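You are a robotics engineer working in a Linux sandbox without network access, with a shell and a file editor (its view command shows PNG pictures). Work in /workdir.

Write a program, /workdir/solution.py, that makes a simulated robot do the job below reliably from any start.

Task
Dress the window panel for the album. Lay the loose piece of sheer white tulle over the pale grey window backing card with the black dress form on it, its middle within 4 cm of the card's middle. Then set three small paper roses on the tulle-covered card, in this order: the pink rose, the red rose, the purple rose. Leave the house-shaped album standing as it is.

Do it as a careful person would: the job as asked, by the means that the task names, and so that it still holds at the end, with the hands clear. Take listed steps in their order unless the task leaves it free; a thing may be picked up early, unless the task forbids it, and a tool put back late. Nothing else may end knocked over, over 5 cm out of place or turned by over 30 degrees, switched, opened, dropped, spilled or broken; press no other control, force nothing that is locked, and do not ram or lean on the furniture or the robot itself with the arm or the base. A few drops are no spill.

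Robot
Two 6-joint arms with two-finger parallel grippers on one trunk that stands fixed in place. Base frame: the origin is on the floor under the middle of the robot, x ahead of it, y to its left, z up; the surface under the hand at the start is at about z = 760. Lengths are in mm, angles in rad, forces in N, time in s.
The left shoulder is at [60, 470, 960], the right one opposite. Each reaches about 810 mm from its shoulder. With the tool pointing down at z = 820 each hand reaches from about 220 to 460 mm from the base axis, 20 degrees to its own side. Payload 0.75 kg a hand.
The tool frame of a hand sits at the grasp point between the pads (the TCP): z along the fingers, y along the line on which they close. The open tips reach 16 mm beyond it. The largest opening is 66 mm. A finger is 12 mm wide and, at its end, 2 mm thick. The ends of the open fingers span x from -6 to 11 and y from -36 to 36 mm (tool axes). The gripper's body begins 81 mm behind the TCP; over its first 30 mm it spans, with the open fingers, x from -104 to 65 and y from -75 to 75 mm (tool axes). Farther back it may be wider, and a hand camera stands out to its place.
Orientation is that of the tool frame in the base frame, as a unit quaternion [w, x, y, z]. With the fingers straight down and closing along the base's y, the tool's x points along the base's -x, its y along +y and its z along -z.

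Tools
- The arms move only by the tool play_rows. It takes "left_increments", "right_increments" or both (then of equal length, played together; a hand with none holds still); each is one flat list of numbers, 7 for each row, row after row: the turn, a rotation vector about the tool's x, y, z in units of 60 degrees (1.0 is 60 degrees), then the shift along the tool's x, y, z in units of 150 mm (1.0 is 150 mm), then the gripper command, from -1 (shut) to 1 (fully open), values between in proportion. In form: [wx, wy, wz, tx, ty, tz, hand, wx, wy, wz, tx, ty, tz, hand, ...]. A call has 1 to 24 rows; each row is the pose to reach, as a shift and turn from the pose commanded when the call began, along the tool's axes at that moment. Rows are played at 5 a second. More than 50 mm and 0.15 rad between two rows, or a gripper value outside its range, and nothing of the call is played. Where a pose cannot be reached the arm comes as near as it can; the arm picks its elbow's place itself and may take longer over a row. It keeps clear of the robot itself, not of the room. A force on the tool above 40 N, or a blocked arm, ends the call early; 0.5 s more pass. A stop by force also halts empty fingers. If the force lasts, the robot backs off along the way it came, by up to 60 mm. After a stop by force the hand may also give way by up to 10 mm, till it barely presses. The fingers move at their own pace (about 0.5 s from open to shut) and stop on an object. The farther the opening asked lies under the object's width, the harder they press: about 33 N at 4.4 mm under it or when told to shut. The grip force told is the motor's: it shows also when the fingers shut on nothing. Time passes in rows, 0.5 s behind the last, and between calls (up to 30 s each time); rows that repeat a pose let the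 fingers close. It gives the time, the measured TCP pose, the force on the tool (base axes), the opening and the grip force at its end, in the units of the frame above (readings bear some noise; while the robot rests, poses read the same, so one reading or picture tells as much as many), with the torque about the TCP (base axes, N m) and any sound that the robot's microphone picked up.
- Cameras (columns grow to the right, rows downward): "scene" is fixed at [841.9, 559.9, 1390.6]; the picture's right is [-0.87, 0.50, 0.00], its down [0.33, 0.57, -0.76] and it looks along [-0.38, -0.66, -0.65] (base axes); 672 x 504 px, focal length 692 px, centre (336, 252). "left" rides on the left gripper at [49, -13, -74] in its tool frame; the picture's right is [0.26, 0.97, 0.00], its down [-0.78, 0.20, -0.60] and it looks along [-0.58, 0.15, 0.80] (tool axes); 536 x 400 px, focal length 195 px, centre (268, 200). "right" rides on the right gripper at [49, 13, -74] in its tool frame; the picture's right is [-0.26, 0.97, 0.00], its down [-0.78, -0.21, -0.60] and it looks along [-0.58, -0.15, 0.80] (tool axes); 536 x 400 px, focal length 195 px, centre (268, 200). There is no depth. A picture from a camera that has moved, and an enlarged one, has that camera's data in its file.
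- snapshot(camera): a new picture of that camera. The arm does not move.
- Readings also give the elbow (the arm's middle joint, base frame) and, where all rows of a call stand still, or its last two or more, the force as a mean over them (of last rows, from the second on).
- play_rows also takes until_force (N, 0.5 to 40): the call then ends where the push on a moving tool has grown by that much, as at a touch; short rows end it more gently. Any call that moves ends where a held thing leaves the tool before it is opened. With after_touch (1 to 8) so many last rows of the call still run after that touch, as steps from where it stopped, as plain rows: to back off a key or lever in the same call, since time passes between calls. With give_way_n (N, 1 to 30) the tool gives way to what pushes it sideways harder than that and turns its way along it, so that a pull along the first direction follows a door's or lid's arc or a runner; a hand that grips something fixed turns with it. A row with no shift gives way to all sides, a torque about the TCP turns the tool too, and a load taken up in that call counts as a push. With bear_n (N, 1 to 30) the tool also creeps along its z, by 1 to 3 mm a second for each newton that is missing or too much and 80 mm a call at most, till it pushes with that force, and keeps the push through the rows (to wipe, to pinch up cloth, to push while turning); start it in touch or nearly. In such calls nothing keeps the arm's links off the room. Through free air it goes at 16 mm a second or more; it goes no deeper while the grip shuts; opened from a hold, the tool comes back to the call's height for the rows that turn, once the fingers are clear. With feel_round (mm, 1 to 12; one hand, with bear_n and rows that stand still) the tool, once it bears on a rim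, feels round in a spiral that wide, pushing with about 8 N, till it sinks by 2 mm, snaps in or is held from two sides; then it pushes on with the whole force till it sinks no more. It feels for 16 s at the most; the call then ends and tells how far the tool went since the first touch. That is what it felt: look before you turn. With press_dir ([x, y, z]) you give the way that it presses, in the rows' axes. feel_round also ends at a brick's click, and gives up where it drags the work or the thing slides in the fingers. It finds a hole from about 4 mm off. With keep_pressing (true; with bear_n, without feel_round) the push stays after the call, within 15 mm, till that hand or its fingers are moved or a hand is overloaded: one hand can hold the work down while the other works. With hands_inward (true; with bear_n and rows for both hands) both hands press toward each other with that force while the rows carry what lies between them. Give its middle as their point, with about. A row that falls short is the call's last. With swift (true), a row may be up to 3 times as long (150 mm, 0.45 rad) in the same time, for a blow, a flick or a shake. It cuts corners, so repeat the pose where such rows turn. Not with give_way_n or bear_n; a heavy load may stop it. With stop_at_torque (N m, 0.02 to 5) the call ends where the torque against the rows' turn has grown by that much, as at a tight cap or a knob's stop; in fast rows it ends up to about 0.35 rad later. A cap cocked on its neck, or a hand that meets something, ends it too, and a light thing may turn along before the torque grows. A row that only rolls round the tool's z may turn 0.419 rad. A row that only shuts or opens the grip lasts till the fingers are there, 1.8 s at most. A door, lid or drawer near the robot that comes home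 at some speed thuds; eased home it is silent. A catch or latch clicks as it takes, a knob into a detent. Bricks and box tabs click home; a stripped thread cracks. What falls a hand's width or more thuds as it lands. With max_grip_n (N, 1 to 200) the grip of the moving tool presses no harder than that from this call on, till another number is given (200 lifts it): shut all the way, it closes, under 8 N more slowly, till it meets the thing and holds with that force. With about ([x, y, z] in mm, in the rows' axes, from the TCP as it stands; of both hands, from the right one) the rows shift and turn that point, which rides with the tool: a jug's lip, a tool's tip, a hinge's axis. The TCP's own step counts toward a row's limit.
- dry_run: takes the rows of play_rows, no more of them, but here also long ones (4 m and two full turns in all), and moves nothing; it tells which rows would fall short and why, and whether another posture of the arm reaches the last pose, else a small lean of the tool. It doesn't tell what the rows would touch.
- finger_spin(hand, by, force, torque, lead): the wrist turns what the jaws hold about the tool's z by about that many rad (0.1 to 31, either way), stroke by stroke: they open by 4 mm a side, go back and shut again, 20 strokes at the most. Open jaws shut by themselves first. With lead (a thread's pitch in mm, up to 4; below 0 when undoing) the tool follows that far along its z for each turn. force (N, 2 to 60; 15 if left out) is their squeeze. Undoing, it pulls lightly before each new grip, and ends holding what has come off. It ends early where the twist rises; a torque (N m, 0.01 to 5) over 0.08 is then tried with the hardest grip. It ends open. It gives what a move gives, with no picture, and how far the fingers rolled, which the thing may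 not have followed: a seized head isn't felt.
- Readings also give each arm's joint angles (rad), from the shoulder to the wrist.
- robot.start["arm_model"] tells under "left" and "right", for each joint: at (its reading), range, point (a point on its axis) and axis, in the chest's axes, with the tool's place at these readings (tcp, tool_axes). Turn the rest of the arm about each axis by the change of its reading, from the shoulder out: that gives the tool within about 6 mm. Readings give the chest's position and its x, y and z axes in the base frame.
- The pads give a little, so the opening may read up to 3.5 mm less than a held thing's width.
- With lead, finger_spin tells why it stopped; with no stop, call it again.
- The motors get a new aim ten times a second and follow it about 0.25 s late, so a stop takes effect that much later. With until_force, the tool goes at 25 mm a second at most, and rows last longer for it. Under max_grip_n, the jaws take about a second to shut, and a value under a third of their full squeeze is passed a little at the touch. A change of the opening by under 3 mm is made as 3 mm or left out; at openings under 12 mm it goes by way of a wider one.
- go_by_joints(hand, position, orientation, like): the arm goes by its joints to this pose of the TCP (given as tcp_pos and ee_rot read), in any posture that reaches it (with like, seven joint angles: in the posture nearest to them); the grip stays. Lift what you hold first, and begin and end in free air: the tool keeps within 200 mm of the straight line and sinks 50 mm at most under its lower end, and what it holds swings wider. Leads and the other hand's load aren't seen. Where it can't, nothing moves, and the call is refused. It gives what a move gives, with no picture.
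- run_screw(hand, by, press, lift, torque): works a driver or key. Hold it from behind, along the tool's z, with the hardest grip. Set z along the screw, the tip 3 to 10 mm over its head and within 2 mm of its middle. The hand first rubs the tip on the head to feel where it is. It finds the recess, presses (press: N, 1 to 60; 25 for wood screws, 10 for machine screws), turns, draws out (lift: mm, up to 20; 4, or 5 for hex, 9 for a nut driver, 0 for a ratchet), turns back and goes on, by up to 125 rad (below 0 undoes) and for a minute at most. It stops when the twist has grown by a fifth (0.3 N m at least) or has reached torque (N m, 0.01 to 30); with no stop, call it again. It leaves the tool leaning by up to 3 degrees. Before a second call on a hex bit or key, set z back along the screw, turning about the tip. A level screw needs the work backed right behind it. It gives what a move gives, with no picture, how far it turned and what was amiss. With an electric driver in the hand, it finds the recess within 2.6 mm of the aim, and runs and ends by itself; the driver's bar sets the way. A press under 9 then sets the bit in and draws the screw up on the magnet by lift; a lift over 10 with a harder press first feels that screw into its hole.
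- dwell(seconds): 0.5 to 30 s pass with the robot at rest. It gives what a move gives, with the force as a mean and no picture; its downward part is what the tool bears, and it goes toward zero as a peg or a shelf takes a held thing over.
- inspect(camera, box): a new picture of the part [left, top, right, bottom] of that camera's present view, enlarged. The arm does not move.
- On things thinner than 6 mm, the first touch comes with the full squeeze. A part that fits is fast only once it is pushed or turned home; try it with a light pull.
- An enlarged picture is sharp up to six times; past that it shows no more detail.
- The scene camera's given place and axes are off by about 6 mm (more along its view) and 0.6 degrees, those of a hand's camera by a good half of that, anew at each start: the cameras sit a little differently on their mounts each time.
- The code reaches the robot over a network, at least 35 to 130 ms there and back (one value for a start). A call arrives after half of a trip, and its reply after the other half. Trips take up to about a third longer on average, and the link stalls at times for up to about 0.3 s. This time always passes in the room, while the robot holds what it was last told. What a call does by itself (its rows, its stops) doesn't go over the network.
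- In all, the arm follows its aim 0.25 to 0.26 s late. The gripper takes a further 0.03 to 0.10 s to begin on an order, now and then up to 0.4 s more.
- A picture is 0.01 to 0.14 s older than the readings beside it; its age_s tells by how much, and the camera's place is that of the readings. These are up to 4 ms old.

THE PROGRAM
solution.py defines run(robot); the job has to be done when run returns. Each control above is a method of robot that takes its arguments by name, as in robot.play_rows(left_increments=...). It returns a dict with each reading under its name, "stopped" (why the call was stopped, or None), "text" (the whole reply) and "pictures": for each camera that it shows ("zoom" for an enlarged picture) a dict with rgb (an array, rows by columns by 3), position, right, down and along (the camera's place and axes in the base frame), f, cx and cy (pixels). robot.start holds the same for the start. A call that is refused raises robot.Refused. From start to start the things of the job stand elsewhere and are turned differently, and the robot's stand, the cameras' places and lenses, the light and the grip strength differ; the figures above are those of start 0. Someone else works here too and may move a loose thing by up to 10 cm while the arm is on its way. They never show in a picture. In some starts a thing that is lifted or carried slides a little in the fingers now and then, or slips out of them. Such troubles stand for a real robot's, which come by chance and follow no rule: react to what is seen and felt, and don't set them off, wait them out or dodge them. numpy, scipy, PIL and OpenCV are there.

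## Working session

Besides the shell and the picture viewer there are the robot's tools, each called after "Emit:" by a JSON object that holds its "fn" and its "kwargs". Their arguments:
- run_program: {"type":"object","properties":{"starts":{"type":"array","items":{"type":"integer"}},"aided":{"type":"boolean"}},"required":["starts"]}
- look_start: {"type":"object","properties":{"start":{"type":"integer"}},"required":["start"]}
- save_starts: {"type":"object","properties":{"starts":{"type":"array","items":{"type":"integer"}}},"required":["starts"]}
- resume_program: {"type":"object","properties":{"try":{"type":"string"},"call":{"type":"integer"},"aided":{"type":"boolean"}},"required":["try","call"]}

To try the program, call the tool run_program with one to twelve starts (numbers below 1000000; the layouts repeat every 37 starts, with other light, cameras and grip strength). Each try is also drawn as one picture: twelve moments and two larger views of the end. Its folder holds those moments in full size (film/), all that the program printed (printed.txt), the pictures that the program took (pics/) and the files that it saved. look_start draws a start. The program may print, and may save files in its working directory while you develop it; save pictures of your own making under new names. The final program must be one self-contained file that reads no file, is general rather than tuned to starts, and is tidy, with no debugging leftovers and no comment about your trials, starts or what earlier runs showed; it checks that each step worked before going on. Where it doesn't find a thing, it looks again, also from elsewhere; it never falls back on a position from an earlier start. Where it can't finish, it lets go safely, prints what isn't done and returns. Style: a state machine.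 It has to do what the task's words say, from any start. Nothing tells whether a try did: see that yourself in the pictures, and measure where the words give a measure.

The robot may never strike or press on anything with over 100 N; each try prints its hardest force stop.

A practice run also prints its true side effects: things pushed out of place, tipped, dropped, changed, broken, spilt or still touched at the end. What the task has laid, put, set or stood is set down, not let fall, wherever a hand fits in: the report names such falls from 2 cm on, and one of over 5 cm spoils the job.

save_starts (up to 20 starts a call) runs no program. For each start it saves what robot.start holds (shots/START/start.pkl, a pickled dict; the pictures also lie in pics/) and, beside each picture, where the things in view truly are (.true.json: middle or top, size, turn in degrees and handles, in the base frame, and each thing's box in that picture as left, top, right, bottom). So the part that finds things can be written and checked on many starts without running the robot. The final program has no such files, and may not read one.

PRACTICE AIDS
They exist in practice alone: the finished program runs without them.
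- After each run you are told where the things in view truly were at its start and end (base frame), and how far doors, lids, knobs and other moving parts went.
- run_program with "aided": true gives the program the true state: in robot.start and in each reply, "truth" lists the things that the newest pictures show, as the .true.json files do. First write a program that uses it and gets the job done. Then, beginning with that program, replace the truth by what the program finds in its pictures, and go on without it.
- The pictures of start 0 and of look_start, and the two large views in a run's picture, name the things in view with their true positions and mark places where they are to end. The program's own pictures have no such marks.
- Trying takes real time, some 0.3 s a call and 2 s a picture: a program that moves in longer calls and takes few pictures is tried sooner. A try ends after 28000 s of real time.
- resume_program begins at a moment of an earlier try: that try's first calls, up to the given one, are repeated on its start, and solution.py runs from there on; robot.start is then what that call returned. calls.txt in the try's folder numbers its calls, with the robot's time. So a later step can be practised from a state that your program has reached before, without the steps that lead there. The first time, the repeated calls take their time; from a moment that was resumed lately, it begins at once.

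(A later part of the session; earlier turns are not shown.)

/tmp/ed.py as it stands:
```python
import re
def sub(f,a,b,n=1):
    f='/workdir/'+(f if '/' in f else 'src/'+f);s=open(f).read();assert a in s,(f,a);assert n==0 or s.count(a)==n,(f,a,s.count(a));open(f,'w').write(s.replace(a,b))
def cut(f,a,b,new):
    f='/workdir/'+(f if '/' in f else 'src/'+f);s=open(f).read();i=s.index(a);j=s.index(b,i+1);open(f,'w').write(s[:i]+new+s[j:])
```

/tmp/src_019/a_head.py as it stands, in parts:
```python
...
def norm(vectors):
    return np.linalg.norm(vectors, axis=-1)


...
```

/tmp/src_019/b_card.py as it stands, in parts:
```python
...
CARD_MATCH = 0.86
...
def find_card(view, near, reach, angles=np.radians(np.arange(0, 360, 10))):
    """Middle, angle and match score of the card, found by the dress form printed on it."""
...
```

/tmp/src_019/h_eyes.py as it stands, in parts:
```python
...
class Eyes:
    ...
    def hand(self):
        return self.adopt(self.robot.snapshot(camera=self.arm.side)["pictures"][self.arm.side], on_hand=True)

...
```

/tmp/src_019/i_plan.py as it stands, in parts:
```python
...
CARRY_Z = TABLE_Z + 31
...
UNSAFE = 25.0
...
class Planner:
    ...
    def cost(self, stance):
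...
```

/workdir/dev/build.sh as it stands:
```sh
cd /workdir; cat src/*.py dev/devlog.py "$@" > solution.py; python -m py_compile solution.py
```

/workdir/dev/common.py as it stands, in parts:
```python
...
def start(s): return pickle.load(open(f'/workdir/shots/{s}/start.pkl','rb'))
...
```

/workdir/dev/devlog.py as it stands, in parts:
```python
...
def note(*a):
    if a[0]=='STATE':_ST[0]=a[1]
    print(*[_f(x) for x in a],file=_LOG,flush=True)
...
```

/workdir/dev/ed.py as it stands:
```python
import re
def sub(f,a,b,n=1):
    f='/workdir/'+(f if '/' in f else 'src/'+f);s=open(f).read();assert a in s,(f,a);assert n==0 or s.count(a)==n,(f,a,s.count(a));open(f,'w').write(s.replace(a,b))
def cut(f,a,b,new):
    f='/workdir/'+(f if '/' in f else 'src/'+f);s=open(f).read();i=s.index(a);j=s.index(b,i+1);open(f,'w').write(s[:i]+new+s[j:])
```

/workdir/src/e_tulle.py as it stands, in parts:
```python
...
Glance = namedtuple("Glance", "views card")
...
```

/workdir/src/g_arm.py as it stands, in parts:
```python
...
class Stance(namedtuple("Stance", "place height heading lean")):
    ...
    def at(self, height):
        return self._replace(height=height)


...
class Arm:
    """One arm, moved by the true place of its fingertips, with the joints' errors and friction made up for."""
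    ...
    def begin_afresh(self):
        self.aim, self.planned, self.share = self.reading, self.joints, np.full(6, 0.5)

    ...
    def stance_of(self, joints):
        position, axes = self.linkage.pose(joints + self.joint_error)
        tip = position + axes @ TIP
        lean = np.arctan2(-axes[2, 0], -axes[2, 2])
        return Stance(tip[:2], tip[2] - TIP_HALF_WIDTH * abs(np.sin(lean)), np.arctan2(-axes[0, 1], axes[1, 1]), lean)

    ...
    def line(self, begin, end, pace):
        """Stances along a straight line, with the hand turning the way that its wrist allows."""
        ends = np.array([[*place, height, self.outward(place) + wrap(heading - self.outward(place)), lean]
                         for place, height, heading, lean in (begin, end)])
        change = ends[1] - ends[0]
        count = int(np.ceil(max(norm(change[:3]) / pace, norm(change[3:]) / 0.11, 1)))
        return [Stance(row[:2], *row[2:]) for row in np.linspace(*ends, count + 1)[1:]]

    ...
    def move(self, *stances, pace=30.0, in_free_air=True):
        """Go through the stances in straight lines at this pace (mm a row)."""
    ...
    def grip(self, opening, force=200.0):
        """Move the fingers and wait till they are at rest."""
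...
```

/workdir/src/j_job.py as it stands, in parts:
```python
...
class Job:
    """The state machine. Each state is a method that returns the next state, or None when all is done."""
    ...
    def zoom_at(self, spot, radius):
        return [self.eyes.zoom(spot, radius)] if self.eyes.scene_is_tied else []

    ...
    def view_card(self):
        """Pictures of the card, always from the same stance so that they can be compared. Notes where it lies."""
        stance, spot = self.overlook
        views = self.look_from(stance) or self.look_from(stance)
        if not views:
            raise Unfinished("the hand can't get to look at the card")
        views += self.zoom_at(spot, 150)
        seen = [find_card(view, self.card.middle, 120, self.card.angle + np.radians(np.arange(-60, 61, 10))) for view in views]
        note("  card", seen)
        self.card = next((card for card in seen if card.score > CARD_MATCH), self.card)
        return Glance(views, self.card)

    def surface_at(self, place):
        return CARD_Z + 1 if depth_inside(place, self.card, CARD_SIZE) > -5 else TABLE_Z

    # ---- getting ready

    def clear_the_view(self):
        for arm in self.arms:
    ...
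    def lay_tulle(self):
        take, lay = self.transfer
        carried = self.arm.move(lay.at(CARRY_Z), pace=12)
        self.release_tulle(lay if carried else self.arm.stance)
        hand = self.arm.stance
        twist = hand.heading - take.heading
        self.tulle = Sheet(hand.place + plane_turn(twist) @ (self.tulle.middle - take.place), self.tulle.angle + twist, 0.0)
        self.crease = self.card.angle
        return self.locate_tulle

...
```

Emit:
{"fn": "run_program", "kwargs": {"starts": [4,102,103,105,107,108,110,118], "aided": false}}

```text
start 4: the program ran to its end; ended at 232 s after 144 calls; force stops 0; side effects: none; picture: runs/029_start4/film.png
truly, at the start (base frame, mm): tulle piece middle [304.0, 17.0, 763.0], its own corners [[258.0, 71.0, 760.0], [266.0, -36.0, 760.0], [348.0, -36.0, 760.0], [340.0, 71.0, 760.0]], 100% lying open; window backing top [467.0, 22.0, 763.0], turned -92.0 degrees; paper rose middle [388.0, 286.0, 764.0], turned 136.0 degrees; paper rose middle [573.0, 373.0, 764.0], turned -46.0 degrees; paper rose middle [296.0, 250.0, 764.0], turned -98.0 degrees; mini album middle [630.0, -195.0, 866.0], turned 53.0 degrees; craft mat top [527.0, -68.0, 761.0], turned -90.0 degrees; window backing middle [467.0, 22.0, 762.0], turned -90.0 degrees; large tulle bow knot middle [623.0, -251.0, 954.0], turned to -0.2 degrees (shut 0.0, open 188.0); dotted album page middle [628.0, -195.0, 850.0], turned to 2.7 degrees (shut 0.0, open 255.0); large tulle bow middle [627.0, -260.0, 956.0], its own corners [[669.0, -219.0, 946.0], [621.0, -271.0, 978.0], [613.0, -285.0, 923.0], [590.0, -298.0, 932.0]], 32% lying open; flowered album page middle [640.0, -207.0, 850.0], turned to 9.6 degrees (shut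 0.0, open 255.0); striped album page middle [642.0, -214.0, 847.0], turned to 8.4 degrees (shut 0.0, open 255.0); small tulle bow knot middle [688.0, -192.0, 954.0], turned to -0.1 degrees (shut 0.0, open 188.0); small tulle bow middle [690.0, -195.0, 969.0], its own corners [[681.0, -218.0, 995.0], [693.0, -201.0, 999.0], [710.0, -184.0, 994.0], [673.0, -225.0, 987.0]], 24% lying open; album cover middle [666.0, -233.0, 860.0], turned to 24.8 degrees (shut 0.0, open 255.0)
truly, at the end (base frame, mm): tulle piece middle [481.0, 19.0, 767.0], its own corners [[441.0, 77.0, 764.0], [443.0, -31.0, 763.0], [514.0, -38.0, 767.0], [523.0, 65.0, 766.0]], 100% lying open; window backing top [467.0, 22.0, 763.0], turned -92.0 degrees; paper rose middle [464.0, 50.0, 768.0], turned -121.0 degrees; paper rose middle [459.0, 23.0, 768.0], turned -92.0 degrees; paper rose middle [455.0, -8.0, 768.0], turned 3.0 degrees; mini album middle [630.0, -195.0, 866.0], turned 53.0 degrees; large tulle bow middle [627.0, -260.0, 956.0], its own corners [[669.0, -219.0, 946.0], [621.0, -271.0, 978.0], [613.0, -285.0, 923.0], [590.0, -298.0, 932.0]], 32% lying open; large tulle bow knot middle [623.0, -251.0, 954.0], turned to -0.2 degrees (shut 0.0, open 188.0); window frame middle [554.0, 605.0, 761.0], turned -93.0 degrees
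truly, parts that move: large tulle bow knot turns from 0 (shut) to 188 (open) degrees: -0.2 at the start, -0.2 to -0.2 on the way, -0.2 at the end; dotted album page turns from 0 (shut) to 255 (open) degrees: 2.7 at the start, 2.7 to 2.7 on the way, 2.7 at the end; flowered album page turns from 0 (shut) to 255 (open) degrees: 9.6 at the start, 9.6 to 9.6 on the way, 9.6 at the end; striped album page turns from 0 (shut) to 255 (open) degrees: 8.4 at the start, 8.4 to 8.4 on the way, 8.4 at the end; small tulle bow knot turns from 0 (shut) to 188 (open) degrees: -0.1 at the start, -0.1 to -0.1 on the way, -0.1 at the end; album cover turns from 0 (shut) to 255 (open) degrees: 24.8 at the start, 24.8 to 24.8 on the way, 24.8 at the end; desk lamp head turns from 0 (shut) to 50 (open) degrees: 0 at the start, 0 to 0 on the way, 0 at the end

start 102: the program ran to its end; ended at 226 s after 144 calls; force stops 0; side effects: none; picture: runs/029_start102/film.png
truly, at the start (base frame, mm): tulle piece middle [304.0, 17.0, 763.0], its own corners [[258.0, 71.0, 760.0], [266.0, -36.0, 760.0], [348.0, -36.0, 760.0], [340.0, 71.0, 760.0]], 100% lying open; window backing top [467.0, 22.0, 763.0], turned -92.0 degrees; paper rose middle [360.0, 183.0, 764.0], turned -160.0 degrees; paper rose middle [522.0, 205.0, 764.0], turned -178.0 degrees; paper rose middle [376.0, 327.0, 764.0], turned -131.0 degrees; mini album middle [527.0, -234.0, 866.0], turned 122.0 degrees; album twine middle [484.0, -138.0, 861.0]; small tulle bow middle [548.0, -178.0, 969.0], its own corners [[566.0, -195.0, 995.0], [555.0, -178.0, 999.0], [546.0, -155.0, 994.0], [570.0, -205.0, 987.0]], 24% lying open; small tulle bow knot middle [544.0, -179.0, 954.0], turned to -0.1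 degrees (shut 0.0, open 188.0); window backing middle [467.0, 22.0, 762.0], turned -90.0 degrees; dotted album page middle [526.0, -236.0, 850.0], turned to 2.8 degrees (shut 0.0, open 255.0); flowered album page middle [542.0, -229.0, 850.0], turned to 9.6 degrees (shut 0.0, open 255.0); striped album page middle [548.0, -230.0, 847.0], turned to 8.5 degrees (shut 0.0, open 255.0); large tulle bow knot middle [576.0, -260.0, 954.0], turned to -0.2 degrees (shut 0.0, open 188.0); album cover middle [576.0, -214.0, 860.0], turned to 24.8 degrees (shut 0.0, open 255.0); craft mat top [527.0, -68.0, 761.0], turned -90.0 degrees
truly, at the end (base frame, mm): tulle piece middle [483.0, 21.0, 766.0], its own corners [[442.0, 79.0, 764.0], [444.0, -29.0, 763.0], [515.0, -36.0, 767.0], [524.0, 68.0, 764.0]], 100% lying open; window backing top [467.0, 22.0, 763.0], turned -92.0 degrees; paper rose middle [464.0, 48.0, 768.0], turned -131.0 degrees; paper rose middle [463.0, 18.0, 768.0], turned 168.0 degrees; paper rose middle [463.0, -11.0, 767.0], turned -44.0 degrees; mini album middle [527.0, -234.0, 866.0], turned 122.0 degrees; large tulle bow middle [586.0, -260.0, 956.0], its own corners [[564.0, -206.0, 946.0], [594.0, -270.0, 978.0], [605.0, -282.0, 923.0], [609.0, -308.0, 932.0]], 32% lying open; dotted album page middle [526.0, -236.0, 850.0], turned to 2.7 degrees (shut 0.0, open 255.0); small tulle bow middle [548.0, -178.0, 969.0], its own corners [[566.0, -195.0, 995.0], [555.0, -178.0, 999.0], [546.0, -155.0, 994.0], [570.0, -205.0, 987.0]], 24% lying open; small tulle bow knot middle [544.0, -179.0, 954.0], turned to -0.1 degrees (shut 0.0, open 188.0); flowered album page middle [542.0, -229.0, 850.0], turned to 9.6 degrees (shut 0.0, open 255.0); striped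 album page middle [548.0, -230.0, 847.0], turned to 8.4 degrees (shut 0.0, open 255.0); album cover middle [576.0, -214.0, 860.0], turned to 24.8 degrees (shut 0.0, open 255.0); album twine middle [484.0, -138.0, 861.0]
truly, parts that move: small tulle bow knot turns from 0 (shut) to 188 (open) degrees: -0.1 at the start, -0.1 to -0.1 on the way, -0.1 at the end; dotted album page turns from 0 (shut) to 255 (open) degrees: 2.8 at the start, 2.7 to 2.8 on the way, 2.7 at the end; flowered album page turns from 0 (shut) to 255 (open) degrees: 9.6 at the start, 9.6 to 9.6 on the way, 9.6 at the end; striped album page turns from 0 (shut) to 255 (open) degrees: 8.5 at the start, 8.4 to 8.5 on the way, 8.4 at the end; large tulle bow knot turns from 0 (shut) to 188 (open) degrees: -0.2 at the start, -0.2 to -0.2 on the way, -0.2 at the end; album cover turns from 0 (shut) to 255 (open) degrees: 24.8 at the start, 24.8 to 24.8 on the way, 24.8 at the end; pink photo flap turns from 0 (shut) to 165 (open) degrees: -0 at the start, -0 to -0 on the way, -0 at the end; striped photo flap turns from 0 (shut) to 165 (open) degrees: 0 at the start, 0 to 0 on the way, 0 at the end

start 103: the program ran to its end; ended at 235 s after 150 calls; force stops 0; side effects: none; picture: runs/029_start103/film.png
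truly, at the start (base frame, mm): tulle piece middle [304.0, 17.0, 763.0], its own corners [[258.0, 71.0, 760.0], [266.0, -36.0, 760.0], [348.0, -36.0, 760.0], [340.0, 71.0, 760.0]], 100% lying open; window backing top [467.0, 22.0, 763.0], turned -92.0 degrees; paper rose middle [445.0, 265.0, 764.0], turned -2.0 degrees; paper rose middle [641.0, 332.0, 764.0], turned 47.0 degrees; paper rose middle [404.0, 221.0, 764.0], turned -94.0 degrees; mini album middle [625.0, -136.0, 866.0], turned 143.0 degrees; album twine middle [551.0, -62.0, 861.0]; small tulle bow knot middle [622.0, -79.0, 954.0], turned to -0.1 degrees (shut 0.0, open 188.0); small tulle bow middle [625.0, -76.0, 969.0], its own corners [[648.0, -86.0, 995.0], [632.0, -73.0, 999.0], [615.0, -56.0, 994.0], [655.0, -93.0, 987.0]], 22% lying open; dotted album page middle [625.0, -138.0, 850.0], turned to 2.8 degrees (shut 0.0, open 255.0); craft mat top [527.0, -68.0, 761.0], turned -90.0 degrees; flowered album page middle [638.0, -126.0, 850.0], turned to 9.6 degrees (shut 0.0, open 255.0); window backing middle [467.0, 22.0, 762.0], turned -90.0 degrees; striped album page middle [644.0, -124.0, 847.0], turned to 8.4 degrees (shut 0.0, open 255.0); large tulle bow knot middle [681.0, -143.0, 954.0], turned to -0.2 degrees (shut 0.0, open 188.0); album cover middle [664.0, -100.0, 860.0], turned to 24.8 degrees (shut 0.0, open 255.0)
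truly, at the end (base frame, mm): tulle piece middle [475.0, 27.0, 766.0], its own corners [[439.0, 88.0, 764.0], [433.0, -20.0, 763.0], [505.0, -32.0, 773.0], [520.0, 72.0, 762.0]], 100% lying open; window backing top [467.0, 22.0, 763.0], turned -92.0 degrees; paper rose middle [460.0, 51.0, 768.0], turned -11.0 degrees; paper rose middle [453.0, 29.0, 768.0], turned 2.0 degrees; paper rose middle [456.0, -7.0, 768.0], turned -75.0 degrees; mini album middle [625.0, -136.0, 866.0], turned 143.0 degrees
truly, parts that move: small tulle bow knot turns from 0 (shut) to 188 (open) degrees: -0.1 at the start, -0.1 to -0.1 on the way, -0.1 at the end; dotted album page turns from 0 (shut) to 255 (open) degrees: 2.8 at the start, 2.7 to 2.8 on the way, 2.7 at the end; flowered album page turns from 0 (shut) to 255 (open) degrees: 9.6 at the start, 9.6 to 9.6 on the way, 9.6 at the end; striped album page turns from 0 (shut) to 255 (open) degrees: 8.4 at the start, 8.4 to 8.4 on the way, 8.4 at the end; large tulle bow knot turns from 0 (shut) to 188 (open) degrees: -0.2 at the start, -0.2 to -0.2 on the way, -0.2 at the end; album cover turns from 0 (shut) to 255 (open) degrees: 24.8 at the start, 24.8 to 24.8 on the way, 24.8 at the end; striped photo flap turns from 0 (shut) to 165 (open) degrees: 0 at the start, 0 to 0 on the way, 0 at the end; desk lamp head turns from 0 (shut) to 50 (open) degrees: 0 at the start, 0 to 0 on the way, 0 at the end

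start 105: the program ran to its end; ended at 232 s after 145 calls; force stops 0; side effects: none; picture: runs/029_start105/film.png
truly, at the start (base frame, mm): tulle piece middle [304.0, 67.0, 763.0], its own corners [[258.0, 121.0, 760.0], [266.0, 14.0, 760.0], [348.0, 14.0, 760.0], [340.0, 121.0, 760.0]], 100% lying open; window backing top [467.0, 72.0, 763.0], turned -92.0 degrees; paper rose middle [389.0, 254.0, 764.0], turned 121.0 degrees; paper rose middle [536.0, 266.0, 764.0], turned 104.0 degrees; paper rose middle [412.0, 385.0, 764.0], turned -162.0 degrees; mini album middle [570.0, -192.0, 866.0], turned -140.0 degrees; small tulle bow middle [511.0, -179.0, 969.0], its own corners [[525.0, -159.0, 995.0], [510.0, -173.0, 999.0], [489.0, -185.0, 994.0], [534.0, -153.0, 987.0]], 24% lying open; small tulle bow knot middle [513.0, -183.0, 954.0], turned to -0.2 degrees (shut 0.0, open 188.0); album cover middle [543.0, -147.0, 860.0], turned to 24.8 degrees (shut 0.0, open 255.0); large tulle bow knot middle [589.0, -139.0, 954.0], turned to -0.2 degrees (shut 0.0, open 188.0); large tulle bow middle [587.0, -130.0, 956.0], its own corners [[537.0, -160.0, 946.0], [595.0, -120.0, 978.0], [606.0, -108.0, 923.0], [631.0, -100.0, 932.0]], 31% lying open; flowered album page middle [563.0, -178.0, 850.0], turned to 9.6 degrees (shut 0.0, open 255.0); striped album page middle [563.0, -171.0, 847.0], turned to 8.5 degrees (shut 0.0, open 255.0); dotted album page middle [572.0, -193.0, 850.0], turned to 2.7 degrees (shut 0.0, open 255.0); card tag middle [600.0, -147.0, 825.0], turned -150.0 degrees; craft mat top [527.0, -18.0, 761.0], turned -90.0 degrees
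truly, at the end (base frame, mm): tulle piece middle [479.0, 72.0, 766.0], its own corners [[439.0, 130.0, 764.0], [441.0, 22.0, 763.0], [511.0, 15.0, 767.0], [520.0, 119.0, 764.0]], 98% lying open; window backing top [467.0, 72.0, 763.0], turned -92.0 degrees; paper rose middle [458.0, 100.0, 768.0], turned 142.0 degrees; paper rose middle [457.0, 75.0, 768.0], turned 90.0 degrees; paper rose middle [456.0, 43.0, 767.0], turned -82.0 degrees; mini album middle [570.0, -192.0, 866.0], turned -140.0 degrees; small tulle bow middle [511.0, -179.0, 969.0], its own corners [[525.0, -159.0, 995.0], [510.0, -173.0, 999.0], [489.0, -185.0, 994.0], [534.0, -153.0, 987.0]], 24% lying open; small tulle bow knot middle [513.0, -183.0, 954.0], turned to -0.2 degrees (shut 0.0, open 188.0); dotted album page middle [572.0, -193.0, 850.0], turned to 2.7 degrees (shut 0.0, open 255.0); flowered album page middle [563.0, -178.0, 850.0], turned to 9.6 degrees (shut 0.0, open 255.0); striped album page middle [563.0, -171.0, 847.0], turned to 8.5 degrees (shut 0.0, open 255.0); album cover middle [543.0, -147.0, 860.0], turned to 24.8 degrees (shut 0.0, open 255.0); large tulle bow knot middle [589.0, -139.0, 954.0], turned to -0.2 degrees (shut 0.0, open 188.0); large tulle bow middle [587.0, -130.0, 956.0], its own corners [[537.0, -160.0, 946.0], [595.0, -120.0, 978.0], [606.0, -108.0, 923.0], [631.0, -100.0, 932.0]], 31% lying open
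truly, parts that move: small tulle bow knot turns from 0 (shut) to 188 (open) degrees: -0.2 at the start, -0.2 to -0.2 on the way, -0.2 at the end; album cover turns from 0 (shut) to 255 (open) degrees: 24.8 at the start, 24.8 to 24.8 on the way, 24.8 at the end; large tulle bow knot turns from 0 (shut) to 188 (open) degrees: -0.2 at the start, -0.2 to -0.2 on the way, -0.2 at the end; flowered album page turns from 0 (shut) to 255 (open) degrees: 9.6 at the start, 9.6 to 9.6 on the way, 9.6 at the end; striped album page turns from 0 (shut) to 255 (open) degrees: 8.5 at the start, 8.5 to 8.5 on the way, 8.5 at the end; dotted album page turns from 0 (shut) to 255 (open) degrees: 2.7 at the start, 2.7 to 2.7 on the way, 2.7 at the end; desk lamp head turns from 0 (shut) to 50 (open) degrees: 0 at the start, 0 to 0 on the way, 0 at the end

start 107: the program ran to its end; ended at 260 s after 167 calls; force stops 0; side effects: none; picture: runs/029_start107/film.png
truly, at the start (base frame, mm): tulle piece middle [304.0, 67.0, 763.0], its own corners [[258.0, 121.0, 760.0], [266.0, 14.0, 760.0], [348.0, 14.0, 760.0], [340.0, 121.0, 760.0]], 100% lying open; window backing top [467.0, 72.0, 763.0], turned -92.0 degrees; paper rose middle [329.0, 296.0, 764.0], turned -69.0 degrees; paper rose middle [515.0, 338.0, 764.0], turned -40.0 degrees; paper rose middle [287.0, 324.0, 764.0], turned 132.0 degrees; mini album middle [604.0, -203.0, 866.0], turned -161.0 degrees; small tulle bow knot middle [554.0, -174.0, 954.0], turned to -0.1 degrees (shut 0.0, open 188.0); small tulle bow middle [553.0, -170.0, 969.0], its own corners [[574.0, -156.0, 995.0], [555.0, -163.0, 999.0], [531.0, -168.0, 994.0], [585.0, -154.0, 987.0]], 23% lying open; album cover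 middle [595.0, -151.0, 860.0], turned to 24.8 degrees (shut 0.0, open 255.0); pink photo flap middle [560.0, -191.0, 829.0], turned to -0.0 degrees (shut 0.0, open 165.0); craft mat top [527.0, -18.0, 761.0], turned -90.0 degrees; flowered album page middle [602.0, -187.0, 850.0], turned to 9.6 degrees (shut 0.0, open 255.0); striped album page middle [604.0, -181.0, 847.0], turned to 8.4 degrees (shut 0.0, open 255.0); large tulle bow knot middle [640.0, -160.0, 954.0], turned to -0.2 degrees (shut 0.0, open 188.0); dotted album page middle [605.0, -204.0, 850.0], turned to 2.8 degrees (shut 0.0, open 255.0); large tulle bow middle [642.0, -150.0, 956.0], its own corners [[585.0, -161.0, 946.0], [653.0, -145.0, 978.0], [668.0, -137.0, 923.0], [694.0, -138.0, 932.0]], 32% lying open
truly, at the end (base frame, mm): tulle piece middle [478.0, 73.0, 767.0], its own corners [[437.0, 130.0, 764.0], [443.0, 23.0, 763.0], [504.0, 15.0, 764.0], [519.0, 120.0, 766.0]], 96% lying open; window backing top [467.0, 72.0, 763.0], turned -92.0 degrees; paper rose middle [463.0, 100.0, 768.0], turned -165.0 degrees; paper rose middle [457.0, 70.0, 767.0], turned -59.0 degrees; paper rose middle [455.0, 43.0, 767.0], turned -121.0 degrees; mini album middle [604.0, -203.0, 866.0], turned -161.0 degrees; small tulle bow middle [553.0, -170.0, 969.0], its own corners [[574.0, -156.0, 995.0], [555.0, -163.0, 999.0], [531.0, -168.0, 994.0], [585.0, -154.0, 987.0]], 23% lying open; pink photo flap middle [560.0, -191.0, 829.0], turned to -0.0 degrees (shut 0.0, open 165.0); dotted album page middle [605.0, -204.0, 850.0], turned to 2.7 degrees (shut 0.0, open 255.0); flowered album page middle [602.0, -187.0, 850.0], turned to 9.6 degrees (shut 0.0, open 255.0); striped album page middle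 [604.0, -181.0, 847.0], turned to 8.4 degrees (shut 0.0, open 255.0)
truly, parts that move: small tulle bow knot turns from 0 (shut) to 188 (open) degrees: -0.1 at the start, -0.1 to -0.1 on the way, -0.1 at the end; album cover turns from 0 (shut) to 255 (open) degrees: 24.8 at the start, 24.8 to 24.8 on the way, 24.8 at the end; pink photo flap turns from 0 (shut) to 165 (open) degrees: -0 at the start, -0 to -0 on the way, -0 at the end; flowered album page turns from 0 (shut) to 255 (open) degrees: 9.6 at the start, 9.6 to 9.6 on the way, 9.6 at the end; striped album page turns from 0 (shut) to 255 (open) degrees: 8.4 at the start, 8.4 to 8.4 on the way, 8.4 at the end; large tulle bow knot turns from 0 (shut) to 188 (open) degrees: -0.2 at the start, -0.2 to -0.2 on the way, -0.2 at the end; dotted album page turns from 0 (shut) to 255 (open) degrees: 2.8 at the start, 2.7 to 2.8 on the way, 2.7 at the end; desk lamp head turns from 0 (shut) to 50 (open) degrees: 0 at the start, 0 to 0 on the way, 0 at the end

start 108: the program ran to its end; ended at 318 s after 202 calls; force stops 0; side effects: none; picture: runs/029_start108/film.png
truly, at the start (base frame, mm): tulle piece middle [304.0, 17.0, 763.0], its own corners [[258.0, 71.0, 760.0], [266.0, -36.0, 760.0], [348.0, -36.0, 760.0], [340.0, 71.0, 760.0]], 100% lying open; window backing top [467.0, 22.0, 763.0], turned -92.0 degrees; paper rose middle [395.0, 291.0, 764.0], turned 95.0 degrees; paper rose middle [541.0, 187.0, 764.0], turned -18.0 degrees; paper rose middle [328.0, 372.0, 764.0], turned -34.0 degrees; mini album middle [629.0, -189.0, 866.0], turned 90.0 degrees; window backing middle [467.0, 22.0, 762.0], turned -90.0 degrees; craft mat top [527.0, -68.0, 761.0], turned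 -90.0 degrees; dotted album page middle [627.0, -190.0, 850.0], turned to 2.7 degrees (shut 0.0, open 255.0); small tulle bow middle [677.0, -152.0, 969.0], its own corners [[683.0, -176.0, 995.0], [683.0, -156.0, 999.0], [686.0, -132.0, 994.0], [681.0, -187.0, 987.0]], 22% lying open; large tulle bow knot middle [657.0, -237.0, 954.0], turned to -0.3 degrees (shut 0.0, open 188.0); flowered album page middle [645.0, -193.0, 850.0], turned to 9.6 degrees (shut 0.0, open 255.0); striped album page middle [650.0, -197.0, 847.0], turned to 8.5 degrees (shut 0.0, open 255.0); large tulle bow middle [666.0, -242.0, 956.0], its own corners [[675.0, -185.0, 946.0], [668.0, -255.0, 978.0], [670.0, -271.0, 923.0], [660.0, -295.0, 932.0]], 33% lying open; album cover middle [681.0, -197.0, 860.0], turned to 24.8 degrees (shut 0.0, open 255.0); card tag middle [762.0, 155.0, 761.0], turned -87.0 degrees
truly, at the end (base frame, mm): tulle piece middle [464.0, 28.0, 767.0], its own corners [[435.0, 91.0, 763.0], [417.0, -14.0, 763.0], [493.0, -31.0, 764.0], [506.0, 66.0, 784.0]], 95% lying open; window backing top [467.0, 21.0, 763.0], turned -92.0 degrees; paper rose middle [457.0, 48.0, 769.0], turned 163.0 degrees; paper rose middle [454.0, 15.0, 768.0], turned -37.0 degrees; paper rose middle [446.0, -7.0, 768.0], turned 44.0 degrees; mini album middle [629.0, -189.0, 866.0], turned 90.0 degrees; large tulle bow middle [666.0, -242.0, 956.0], its own corners [[675.0, -185.0, 946.0], [668.0, -255.0, 978.0], [670.0, -271.0, 923.0], [660.0, -295.0, 932.0]], 33% lying open
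truly, parts that move: dotted album page turns from 0 (shut) to 255 (open) degrees: 2.7 at the start, 2.7 to 2.7 on the way, 2.7 at the end; large tulle bow knot turns from 0 (shut) to 188 (open) degrees: -0.3 at the start, -0.3 to -0.3 on the way, -0.3 at the end; flowered album page turns from 0 (shut) to 255 (open) degrees: 9.6 at the start, 9.6 to 9.6 on the way, 9.6 at the end; striped album page turns from 0 (shut) to 255 (open) degrees: 8.5 at the start, 8.4 to 8.5 on the way, 8.4 at the end; album cover turns from 0 (shut) to 255 (open) degrees: 24.8 at the start, 24.8 to 24.9 on the way, 24.9 at the end; desk lamp head turns from 0 (shut) to 50 (open) degrees: 0 at the start, 0 to 0 on the way, 0 at the end

start 110: the program ran to its end; ended at 239 s after 150 calls; force stops 0; side effects: none; picture: runs/029_start110/film.png
truly, at the start (base frame, mm): tulle piece middle [304.0, -33.0, 763.0], its own corners [[258.0, 21.0, 760.0], [266.0, -86.0, 760.0], [348.0, -86.0, 760.0], [340.0, 21.0, 760.0]], 100% lying open; window backing top [467.0, -28.0, 763.0], turned -92.0 degrees; paper rose middle [450.0, 201.0, 764.0], turned -88.0 degrees; paper rose middle [517.0, 300.0, 764.0], turned 146.0 degrees; paper rose middle [451.0, 323.0, 764.0], turned 61.0 degrees; mini album middle [544.0, -230.0, 866.0], turned -5.0 degrees; large tulle bow middle [488.0, -263.0, 956.0], its own corners [[544.0, -276.0, 946.0], [475.0, -263.0, 978.0], [459.0, -264.0, 924.0], [435.0, -252.0, 932.0]], 31% lying open; large tulle bow knot middle [493.0, -254.0, 954.0], turned to -0.1 degrees (shut 0.0, open 188.0); small tulle bow middle [577.0, -281.0, 969.0], its own corners [[552.0, -285.0, 995.0], [573.0, -286.0, 999.0], [596.0, -292.0, 994.0],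 [542.0, -282.0, 987.0]], 22% lying open; small tulle bow knot middle [578.0, -277.0, 954.0], turned to -0.0 degrees (shut 0.0, open 188.0); album cover middle [531.0, -281.0, 860.0], turned to 24.8 degrees (shut 0.0, open 255.0); card tag middle [491.0, -241.0, 825.0], turned -15.0 degrees; flowered album page middle [539.0, -245.0, 850.0], turned to 9.6 degrees (shut 0.0, open 255.0); striped album page middle [535.0, -250.0, 847.0], turned to 8.5 degrees (shut 0.0, open 255.0); dotted album page middle [543.0, -228.0, 850.0], turned to 2.8 degrees (shut 0.0, open 255.0); striped photo flap middle [585.0, -239.0, 826.0], turned to 0.0 degrees (shut 0.0, open 165.0)
truly, at the end (base frame, mm): tulle piece middle [481.0, -24.0, 766.0], its own corners [[422.0, 14.0, 764.0], [466.0, -85.0, 763.0], [532.0, -65.0, 765.0], [502.0, 35.0, 764.0]], 99% lying open; window backing top [467.0, -28.0, 763.0], turned -92.0 degrees; paper rose middle [448.0, -5.0, 768.0], turned -92.0 degrees; paper rose middle [455.0, -30.0, 768.0], turned 126.0 degrees; paper rose middle [471.0, -58.0, 768.0], turned 144.0 degrees; mini album middle [544.0, -230.0, 866.0], turned -5.0 degrees; large tulle bow middle [488.0, -263.0, 956.0], its own corners [[544.0, -276.0, 946.0], [475.0, -263.0, 978.0], [459.0, -264.0, 924.0], [435.0, -252.0, 932.0]], 31% lying open; small tulle bow middle [577.0, -281.0, 969.0], its own corners [[552.0, -285.0, 995.0], [573.0, -286.0, 999.0], [596.0, -292.0, 994.0], [542.0, -282.0, 987.0]], 22% lying open; album cover middle [531.0, -281.0, 860.0], turned to 24.8 degrees (shut 0.0, open 255.0); striped album page middle [535.0, -250.0, 847.0], turned to 8.4 degrees (shut 0.0, open 255.0); flowered album page middle [539.0, -245.0, 850.0], turned to 9.6 degrees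 (shut 0.0, open 255.0); window frame middle [554.0, 555.0, 761.0], turned -93.0 degrees; dotted album page middle [543.0, -228.0, 850.0], turned to 2.7 degrees (shut 0.0, open 255.0)
truly, parts that move: large tulle bow knot turns from 0 (shut) to 188 (open) degrees: -0.1 at the start, -0.1 to -0.1 on the way, -0.1 at the end; small tulle bow knot turns from 0 (shut) to 188 (open) degrees: -0 at the start, -0 to -0 on the way, -0 at the end; album cover turns from 0 (shut) to 255 (open) degrees: 24.8 at the start, 24.8 to 24.8 on the way, 24.8 at the end; flowered album page turns from 0 (shut) to 255 (open) degrees: 9.6 at the start, 9.6 to 9.6 on the way, 9.6 at the end; striped album page turns from 0 (shut) to 255 (open) degrees: 8.5 at the start, 8.4 to 8.5 on the way, 8.4 at the end; dotted album page turns from 0 (shut) to 255 (open) degrees: 2.8 at the start, 2.7 to 2.8 on the way, 2.7 at the end; striped photo flap turns from 0 (shut) to 165 (open) degrees: 0 at the start, 0 to 0 on the way, 0 at the end

start 118: the program ran to its end; ended at 233 s after 147 calls; force stops 0; side effects: none; picture: runs/029_start118/film.png
truly, at the start (base frame, mm): tulle piece middle [298.0, -203.0, 763.0], its own corners [[303.0, -132.0, 760.0], [234.0, -214.0, 760.0], [291.0, -272.0, 760.0], [361.0, -190.0, 760.0]], 100% lying open; window backing top [416.0, -315.0, 763.0], turned -137.0 degrees; paper rose middle [404.0, -127.0, 764.0], turned -78.0 degrees; paper rose middle [736.0, -213.0, 764.0], turned 136.0 degrees; paper rose middle [580.0, -75.0, 764.0], turned 139.0 degrees; mini album middle [378.0, -567.0, 866.0], turned -8.0 degrees; large tulle bow knot middle [326.0, -589.0, 954.0], turned to -0.3 degrees (shut 0.0, open 188.0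); large tulle bow middle [320.0, -597.0, 956.0], its own corners [[376.0, -613.0, 946.0], [307.0, -597.0, 978.0], [291.0, -596.0, 923.0], [268.0, -583.0, 932.0]], 33% lying open; small tulle bow middle [408.0, -620.0, 969.0], its own corners [[383.0, -623.0, 995.0], [403.0, -625.0, 999.0], [427.0, -632.0, 994.0], [373.0, -620.0, 987.0]], 23% lying open; small tulle bow knot middle [409.0, -616.0, 954.0], turned to -0.1 degrees (shut 0.0, open 188.0); dotted album page middle [377.0, -566.0, 850.0], turned to 2.8 degrees (shut 0.0, open 255.0); flowered album page middle [372.0, -582.0, 850.0], turned to 9.6 degrees (shut 0.0, open 255.0); striped album page middle [367.0, -587.0, 847.0], turned to 8.4 degrees (shut 0.0, open 255.0); album cover middle [362.0, -618.0, 860.0], turned to 24.8 degrees (shut 0.0, open 255.0); album twine middle [479.0, -596.0, 861.0]; craft mat top [395.0, -421.0, 761.0], turned -135.0 degrees
truly, at the end (base frame, mm): tulle piece middle [409.0, -315.0, 765.0], its own corners [[433.0, -248.0, 764.0], [346.0, -313.0, 763.0], [379.0, -373.0, 762.0], [472.0, -321.0, 763.0]], 100% lying open; window backing top [416.0, -315.0, 763.0], turned -137.0 degrees; paper rose middle [431.0, -288.0, 768.0], turned -48.0 degrees; paper rose middle [404.0, -305.0, 768.0], turned 113.0 degrees; paper rose middle [382.0, -323.0, 768.0], turned 112.0 degrees; mini album middle [378.0, -567.0, 866.0], turned -8.0 degrees; large tulle bow knot middle [326.0, -589.0, 954.0], turned to -0.3 degrees (shut 0.0, open 188.0); large tulle bow middle [320.0, -597.0, 956.0], its own corners [[376.0, -613.0, 946.0], [307.0, -597.0, 978.0], [291.0, -596.0, 923.0], [268.0, -583.0, 932.0]], 33% lying open; small tulle bow middle [408.0, -620.0, 969.0], its own corners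 [[383.0, -623.0, 995.0], [403.0, -625.0, 999.0], [427.0, -632.0, 994.0], [373.0, -620.0, 987.0]], 23% lying open; small tulle bow knot middle [409.0, -616.0, 954.0], turned to -0.1 degrees (shut 0.0, open 188.0); dotted album page middle [377.0, -566.0, 850.0], turned to 2.7 degrees (shut 0.0, open 255.0); flowered album page middle [372.0, -582.0, 850.0], turned to 9.6 degrees (shut 0.0, open 255.0); striped album page middle [367.0, -587.0, 847.0], turned to 8.4 degrees (shut 0.0, open 255.0); album cover middle [362.0, -618.0, 860.0], turned to 24.8 degrees (shut 0.0, open 255.0); album twine middle [479.0, -596.0, 861.0]; craft mat top [395.0, -421.0, 761.0], turned -135.0 degrees
truly, parts that move: large tulle bow knot turns from 0 (shut) to 188 (open) degrees: -0.3 at the start, -0.3 to -0.3 on the way, -0.3 at the end; small tulle bow knot turns from 0 (shut) to 188 (open) degrees: -0.1 at the start, -0.1 to -0.1 on the way, -0.1 at the end; dotted album page turns from 0 (shut) to 255 (open) degrees: 2.8 at the start, 2.7 to 2.8 on the way, 2.7 at the end; flowered album page turns from 0 (shut) to 255 (open) degrees: 9.6 at the start, 9.6 to 9.6 on the way, 9.6 at the end; striped album page turns from 0 (shut) to 255 (open) degrees: 8.4 at the start, 8.4 to 8.4 on the way, 8.4 at the end; album cover turns from 0 (shut) to 255 (open) degrees: 24.8 at the start, 24.8 to 24.8 on the way, 24.8 at the end; desk lamp head turns from 0 (shut) to 50 (open) degrees: 0 at the start, 0 to 0 on the way, 0 at the end
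```

```bash
cd /workdir; python dev/brief.py '029*' | cut -c1-330; cd dev; python - <<'E'
from ed import *
cut('j_job.py','''        views += self.zoom_at(spot, 150)
        seen =''','    def surface_at','''        views += self.zoom_at(spot, 150)
        self.card = self.card_in(views)
        return Glance(views, self.card)

    def card_in(self, views):
        """The card as these views show it, or as last seen where things hide its dress form."""
        angles = self.card.angle + np.radians(np.arange(-60, 61, 10))
        seen = [find_card(view, self.card.middle, 120, angles) for view in views]
        note("  card", seen, self.card)
        return next((card for card in seen if card.score > CARD_MATCH), self.card)

''')
sub('j_job.py','''        carried = self.arm.move(lay.at(CARRY_Z), pace=12)
''','''        carried = self.arm.move(lay.at(CARRY_Z), pace=12)
        card = self.card_in([self.eyes.hand()] + self.zoom_at(self.card.middle, 150))
        following = lay._replace(place=lay.place + card.middle - self.card.middle)
        if carried and norm(following.place - lay.place) > 12 and self.planner.cost(following) < UNSAFE:
            self.card, self.transfer = card, (take, following)
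            return self.lay_tulle
''')
E
cat > x5.py <<'E'

_mv=Arm.move;_done=set();_P=[0,0]
_init=Job.__init__
def _init2(s,robot):
    _init(s,robot)
    x=max(t['centre'][0] for t in robot.start['truth'] if t['name']=='paper rose')
    _P[:]={546:(.25,.5),576:(.45,.85),607:(.65,.93),573:(.35,.75),522:(.55,.3),641:(-1,.65)}[int(x)];note('NB',_P)
Job.__init__=_init2
def _mv2(s,*st,**k):
    key=_ST[0],_JOB[0].colour
    if _ST[0] in('lay_tulle','set_rose') and key not in _done and _P[_ST[0]=='set_rose']>0:
        _done.add(key);L=s.line(s.stance_of(s.planned),st[0],4);i=int(len(L)*_P[_ST[0]=='set_rose'])
        _mv(s,L[max(i-4,0)],**k);s.asked_opening=s.opening+16;_mv(s,L[min(i+6,len(L)-1)],**k);s.grip(0,8);s.begin_afresh();note('NB slip');return False
    return _mv(s,*st,**k)
Arm.move=_mv2
_pt=Job.plan_tulle
def _pt2(s,g):
    if _P[0]<0 and 'c' not in _done:_done.add('c');s.card=s.card._replace(middle=s.card.middle+[-20,55])
    return _pt(s,g)
Job.plan_tulle=_pt2
E
sh build.sh dev/x5.py
```

```text
029_start102  LA CAL t1/-47 (451 T) t1/-47 ST LT (s0.82 d164) PT (1.6 z762.5) LAY LT (s2.21 d19) SORT ? ?  PICK g19.5 SET r772.34 CHK (s2.05 d18)  PICK g18.7 SET r771.53 CHK (s1.6 d18)  PICK g18.7 SET r772.37 CHK (s1.15 d18)  | maxerr [3, 3, 5]  

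029_start103  LA CAL t9/-47 (447 T) t9/-47 ST LT (s0.6 d164) PT (1.6 z760.32) LAY LT (s2.15 d3) SORT ? ?  PICK PICK g19.1 SET r773.21 CHK (s2.02 d8)  PICK g19.3 SET r770.2 CHK (s1.86 d8)  PICK g19.6 SET r771.76 CHK (s1.3 d10)  | maxerr [4, 5, 6]  

029_start105  LA CAL t25/-53 (464 T) t26/-54 ST LT (s0.73 d164) PT (1.8 z760.65) LAY LT (s2.29 d10) SORT ? ?  PICK g19.5 SET r771.74 CHK (s2.06 d10)  PICK g19.0 SET r771.32 CHK (s1.86 d10)  PICK g19.2 SET r772.68 CHK (s1.35 d10)  | maxerr [4, 5, 8]  

029_start107  LA CAL t6/-34 (445 T) t6/-33 ST LT (s0.66 d164) PT (0.0 z760.01) LT (s0.65 d162) PT (1.5 z760.1) LAY LT (s2.15 d6) SORT ? ?  PICK g19.5 SET r771.52 CHK (s1.89 d9)  PICK g19.2 SET r771.48 CHK (s1.64 d9)  PICK g19.2 SET r770.44 CHK (s1.27 d9)  | maxerr [3, 4, 7]  

029_start108  LA CAL t1/-47 (455 T) t1/-47 ST LT (s0.73 d164) PT (0.0 z760.79) LT (s0.68 d155) PT (0.0 z760.92) LT (s0.55 d155) PT (7.4 z760.84) LAY LT (s2.13 d5) SORT ? ?  PICK g18.8 SET r771.61 CHK (s1.92 d4)  PICK g19.3 SET r769.66 CHK (s1.44 d4)  PICK g37.4 g19.1 SET r771.59 CHK (s1.39 d3)  | maxerr [7, 5, 8]  

029_start110  LA CAL t29/-50 (450 T) t27/-50 ST LT (s0.7 d164) PT (1.6 z761.91) LAY LT (s1.92 d7) SORT ?  PICK g19.1 SET r772.62 CHK (s1.79 d8)  PICK PICK g19.0 SET r772.3 CHK (s1.62 d8)  PICK g19.6 SET r771.31 CHK (s0.8 d9)  | maxerr [5, 4, 8]  

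029_start118  LA CAL t161/-26 (449 T) t184/-26 ST LT (s0.76 d165) PT (1.6 z760.9) LAY LT (s1.89 d5) SORT ? ? ?  PICK g19.6 SET r771.74 CHK (s1.89 d5)  PICK g19.2 SET r774.53 CHK (s1.59 d5)  PICK g18.8 SET r774.13 CHK (s1.31 d5)  | maxerr [4, 3, 8]  

029_start4  LA CAL t4/-48 (451 T) t4/-48 ST LT (s0.74 d164) PT (1.5 z761.12) LAY LT (s2.19 d9) SORT ? ?  PICK g19.4 SET r771.54 CHK (s1.92 d10)  PICK g19.0 SET r770.46 CHK (s1.68 d11)  PICK g19.4 SET r771.18 CHK (s1.21 d11)  | maxerr [3, 4, 6]  
```

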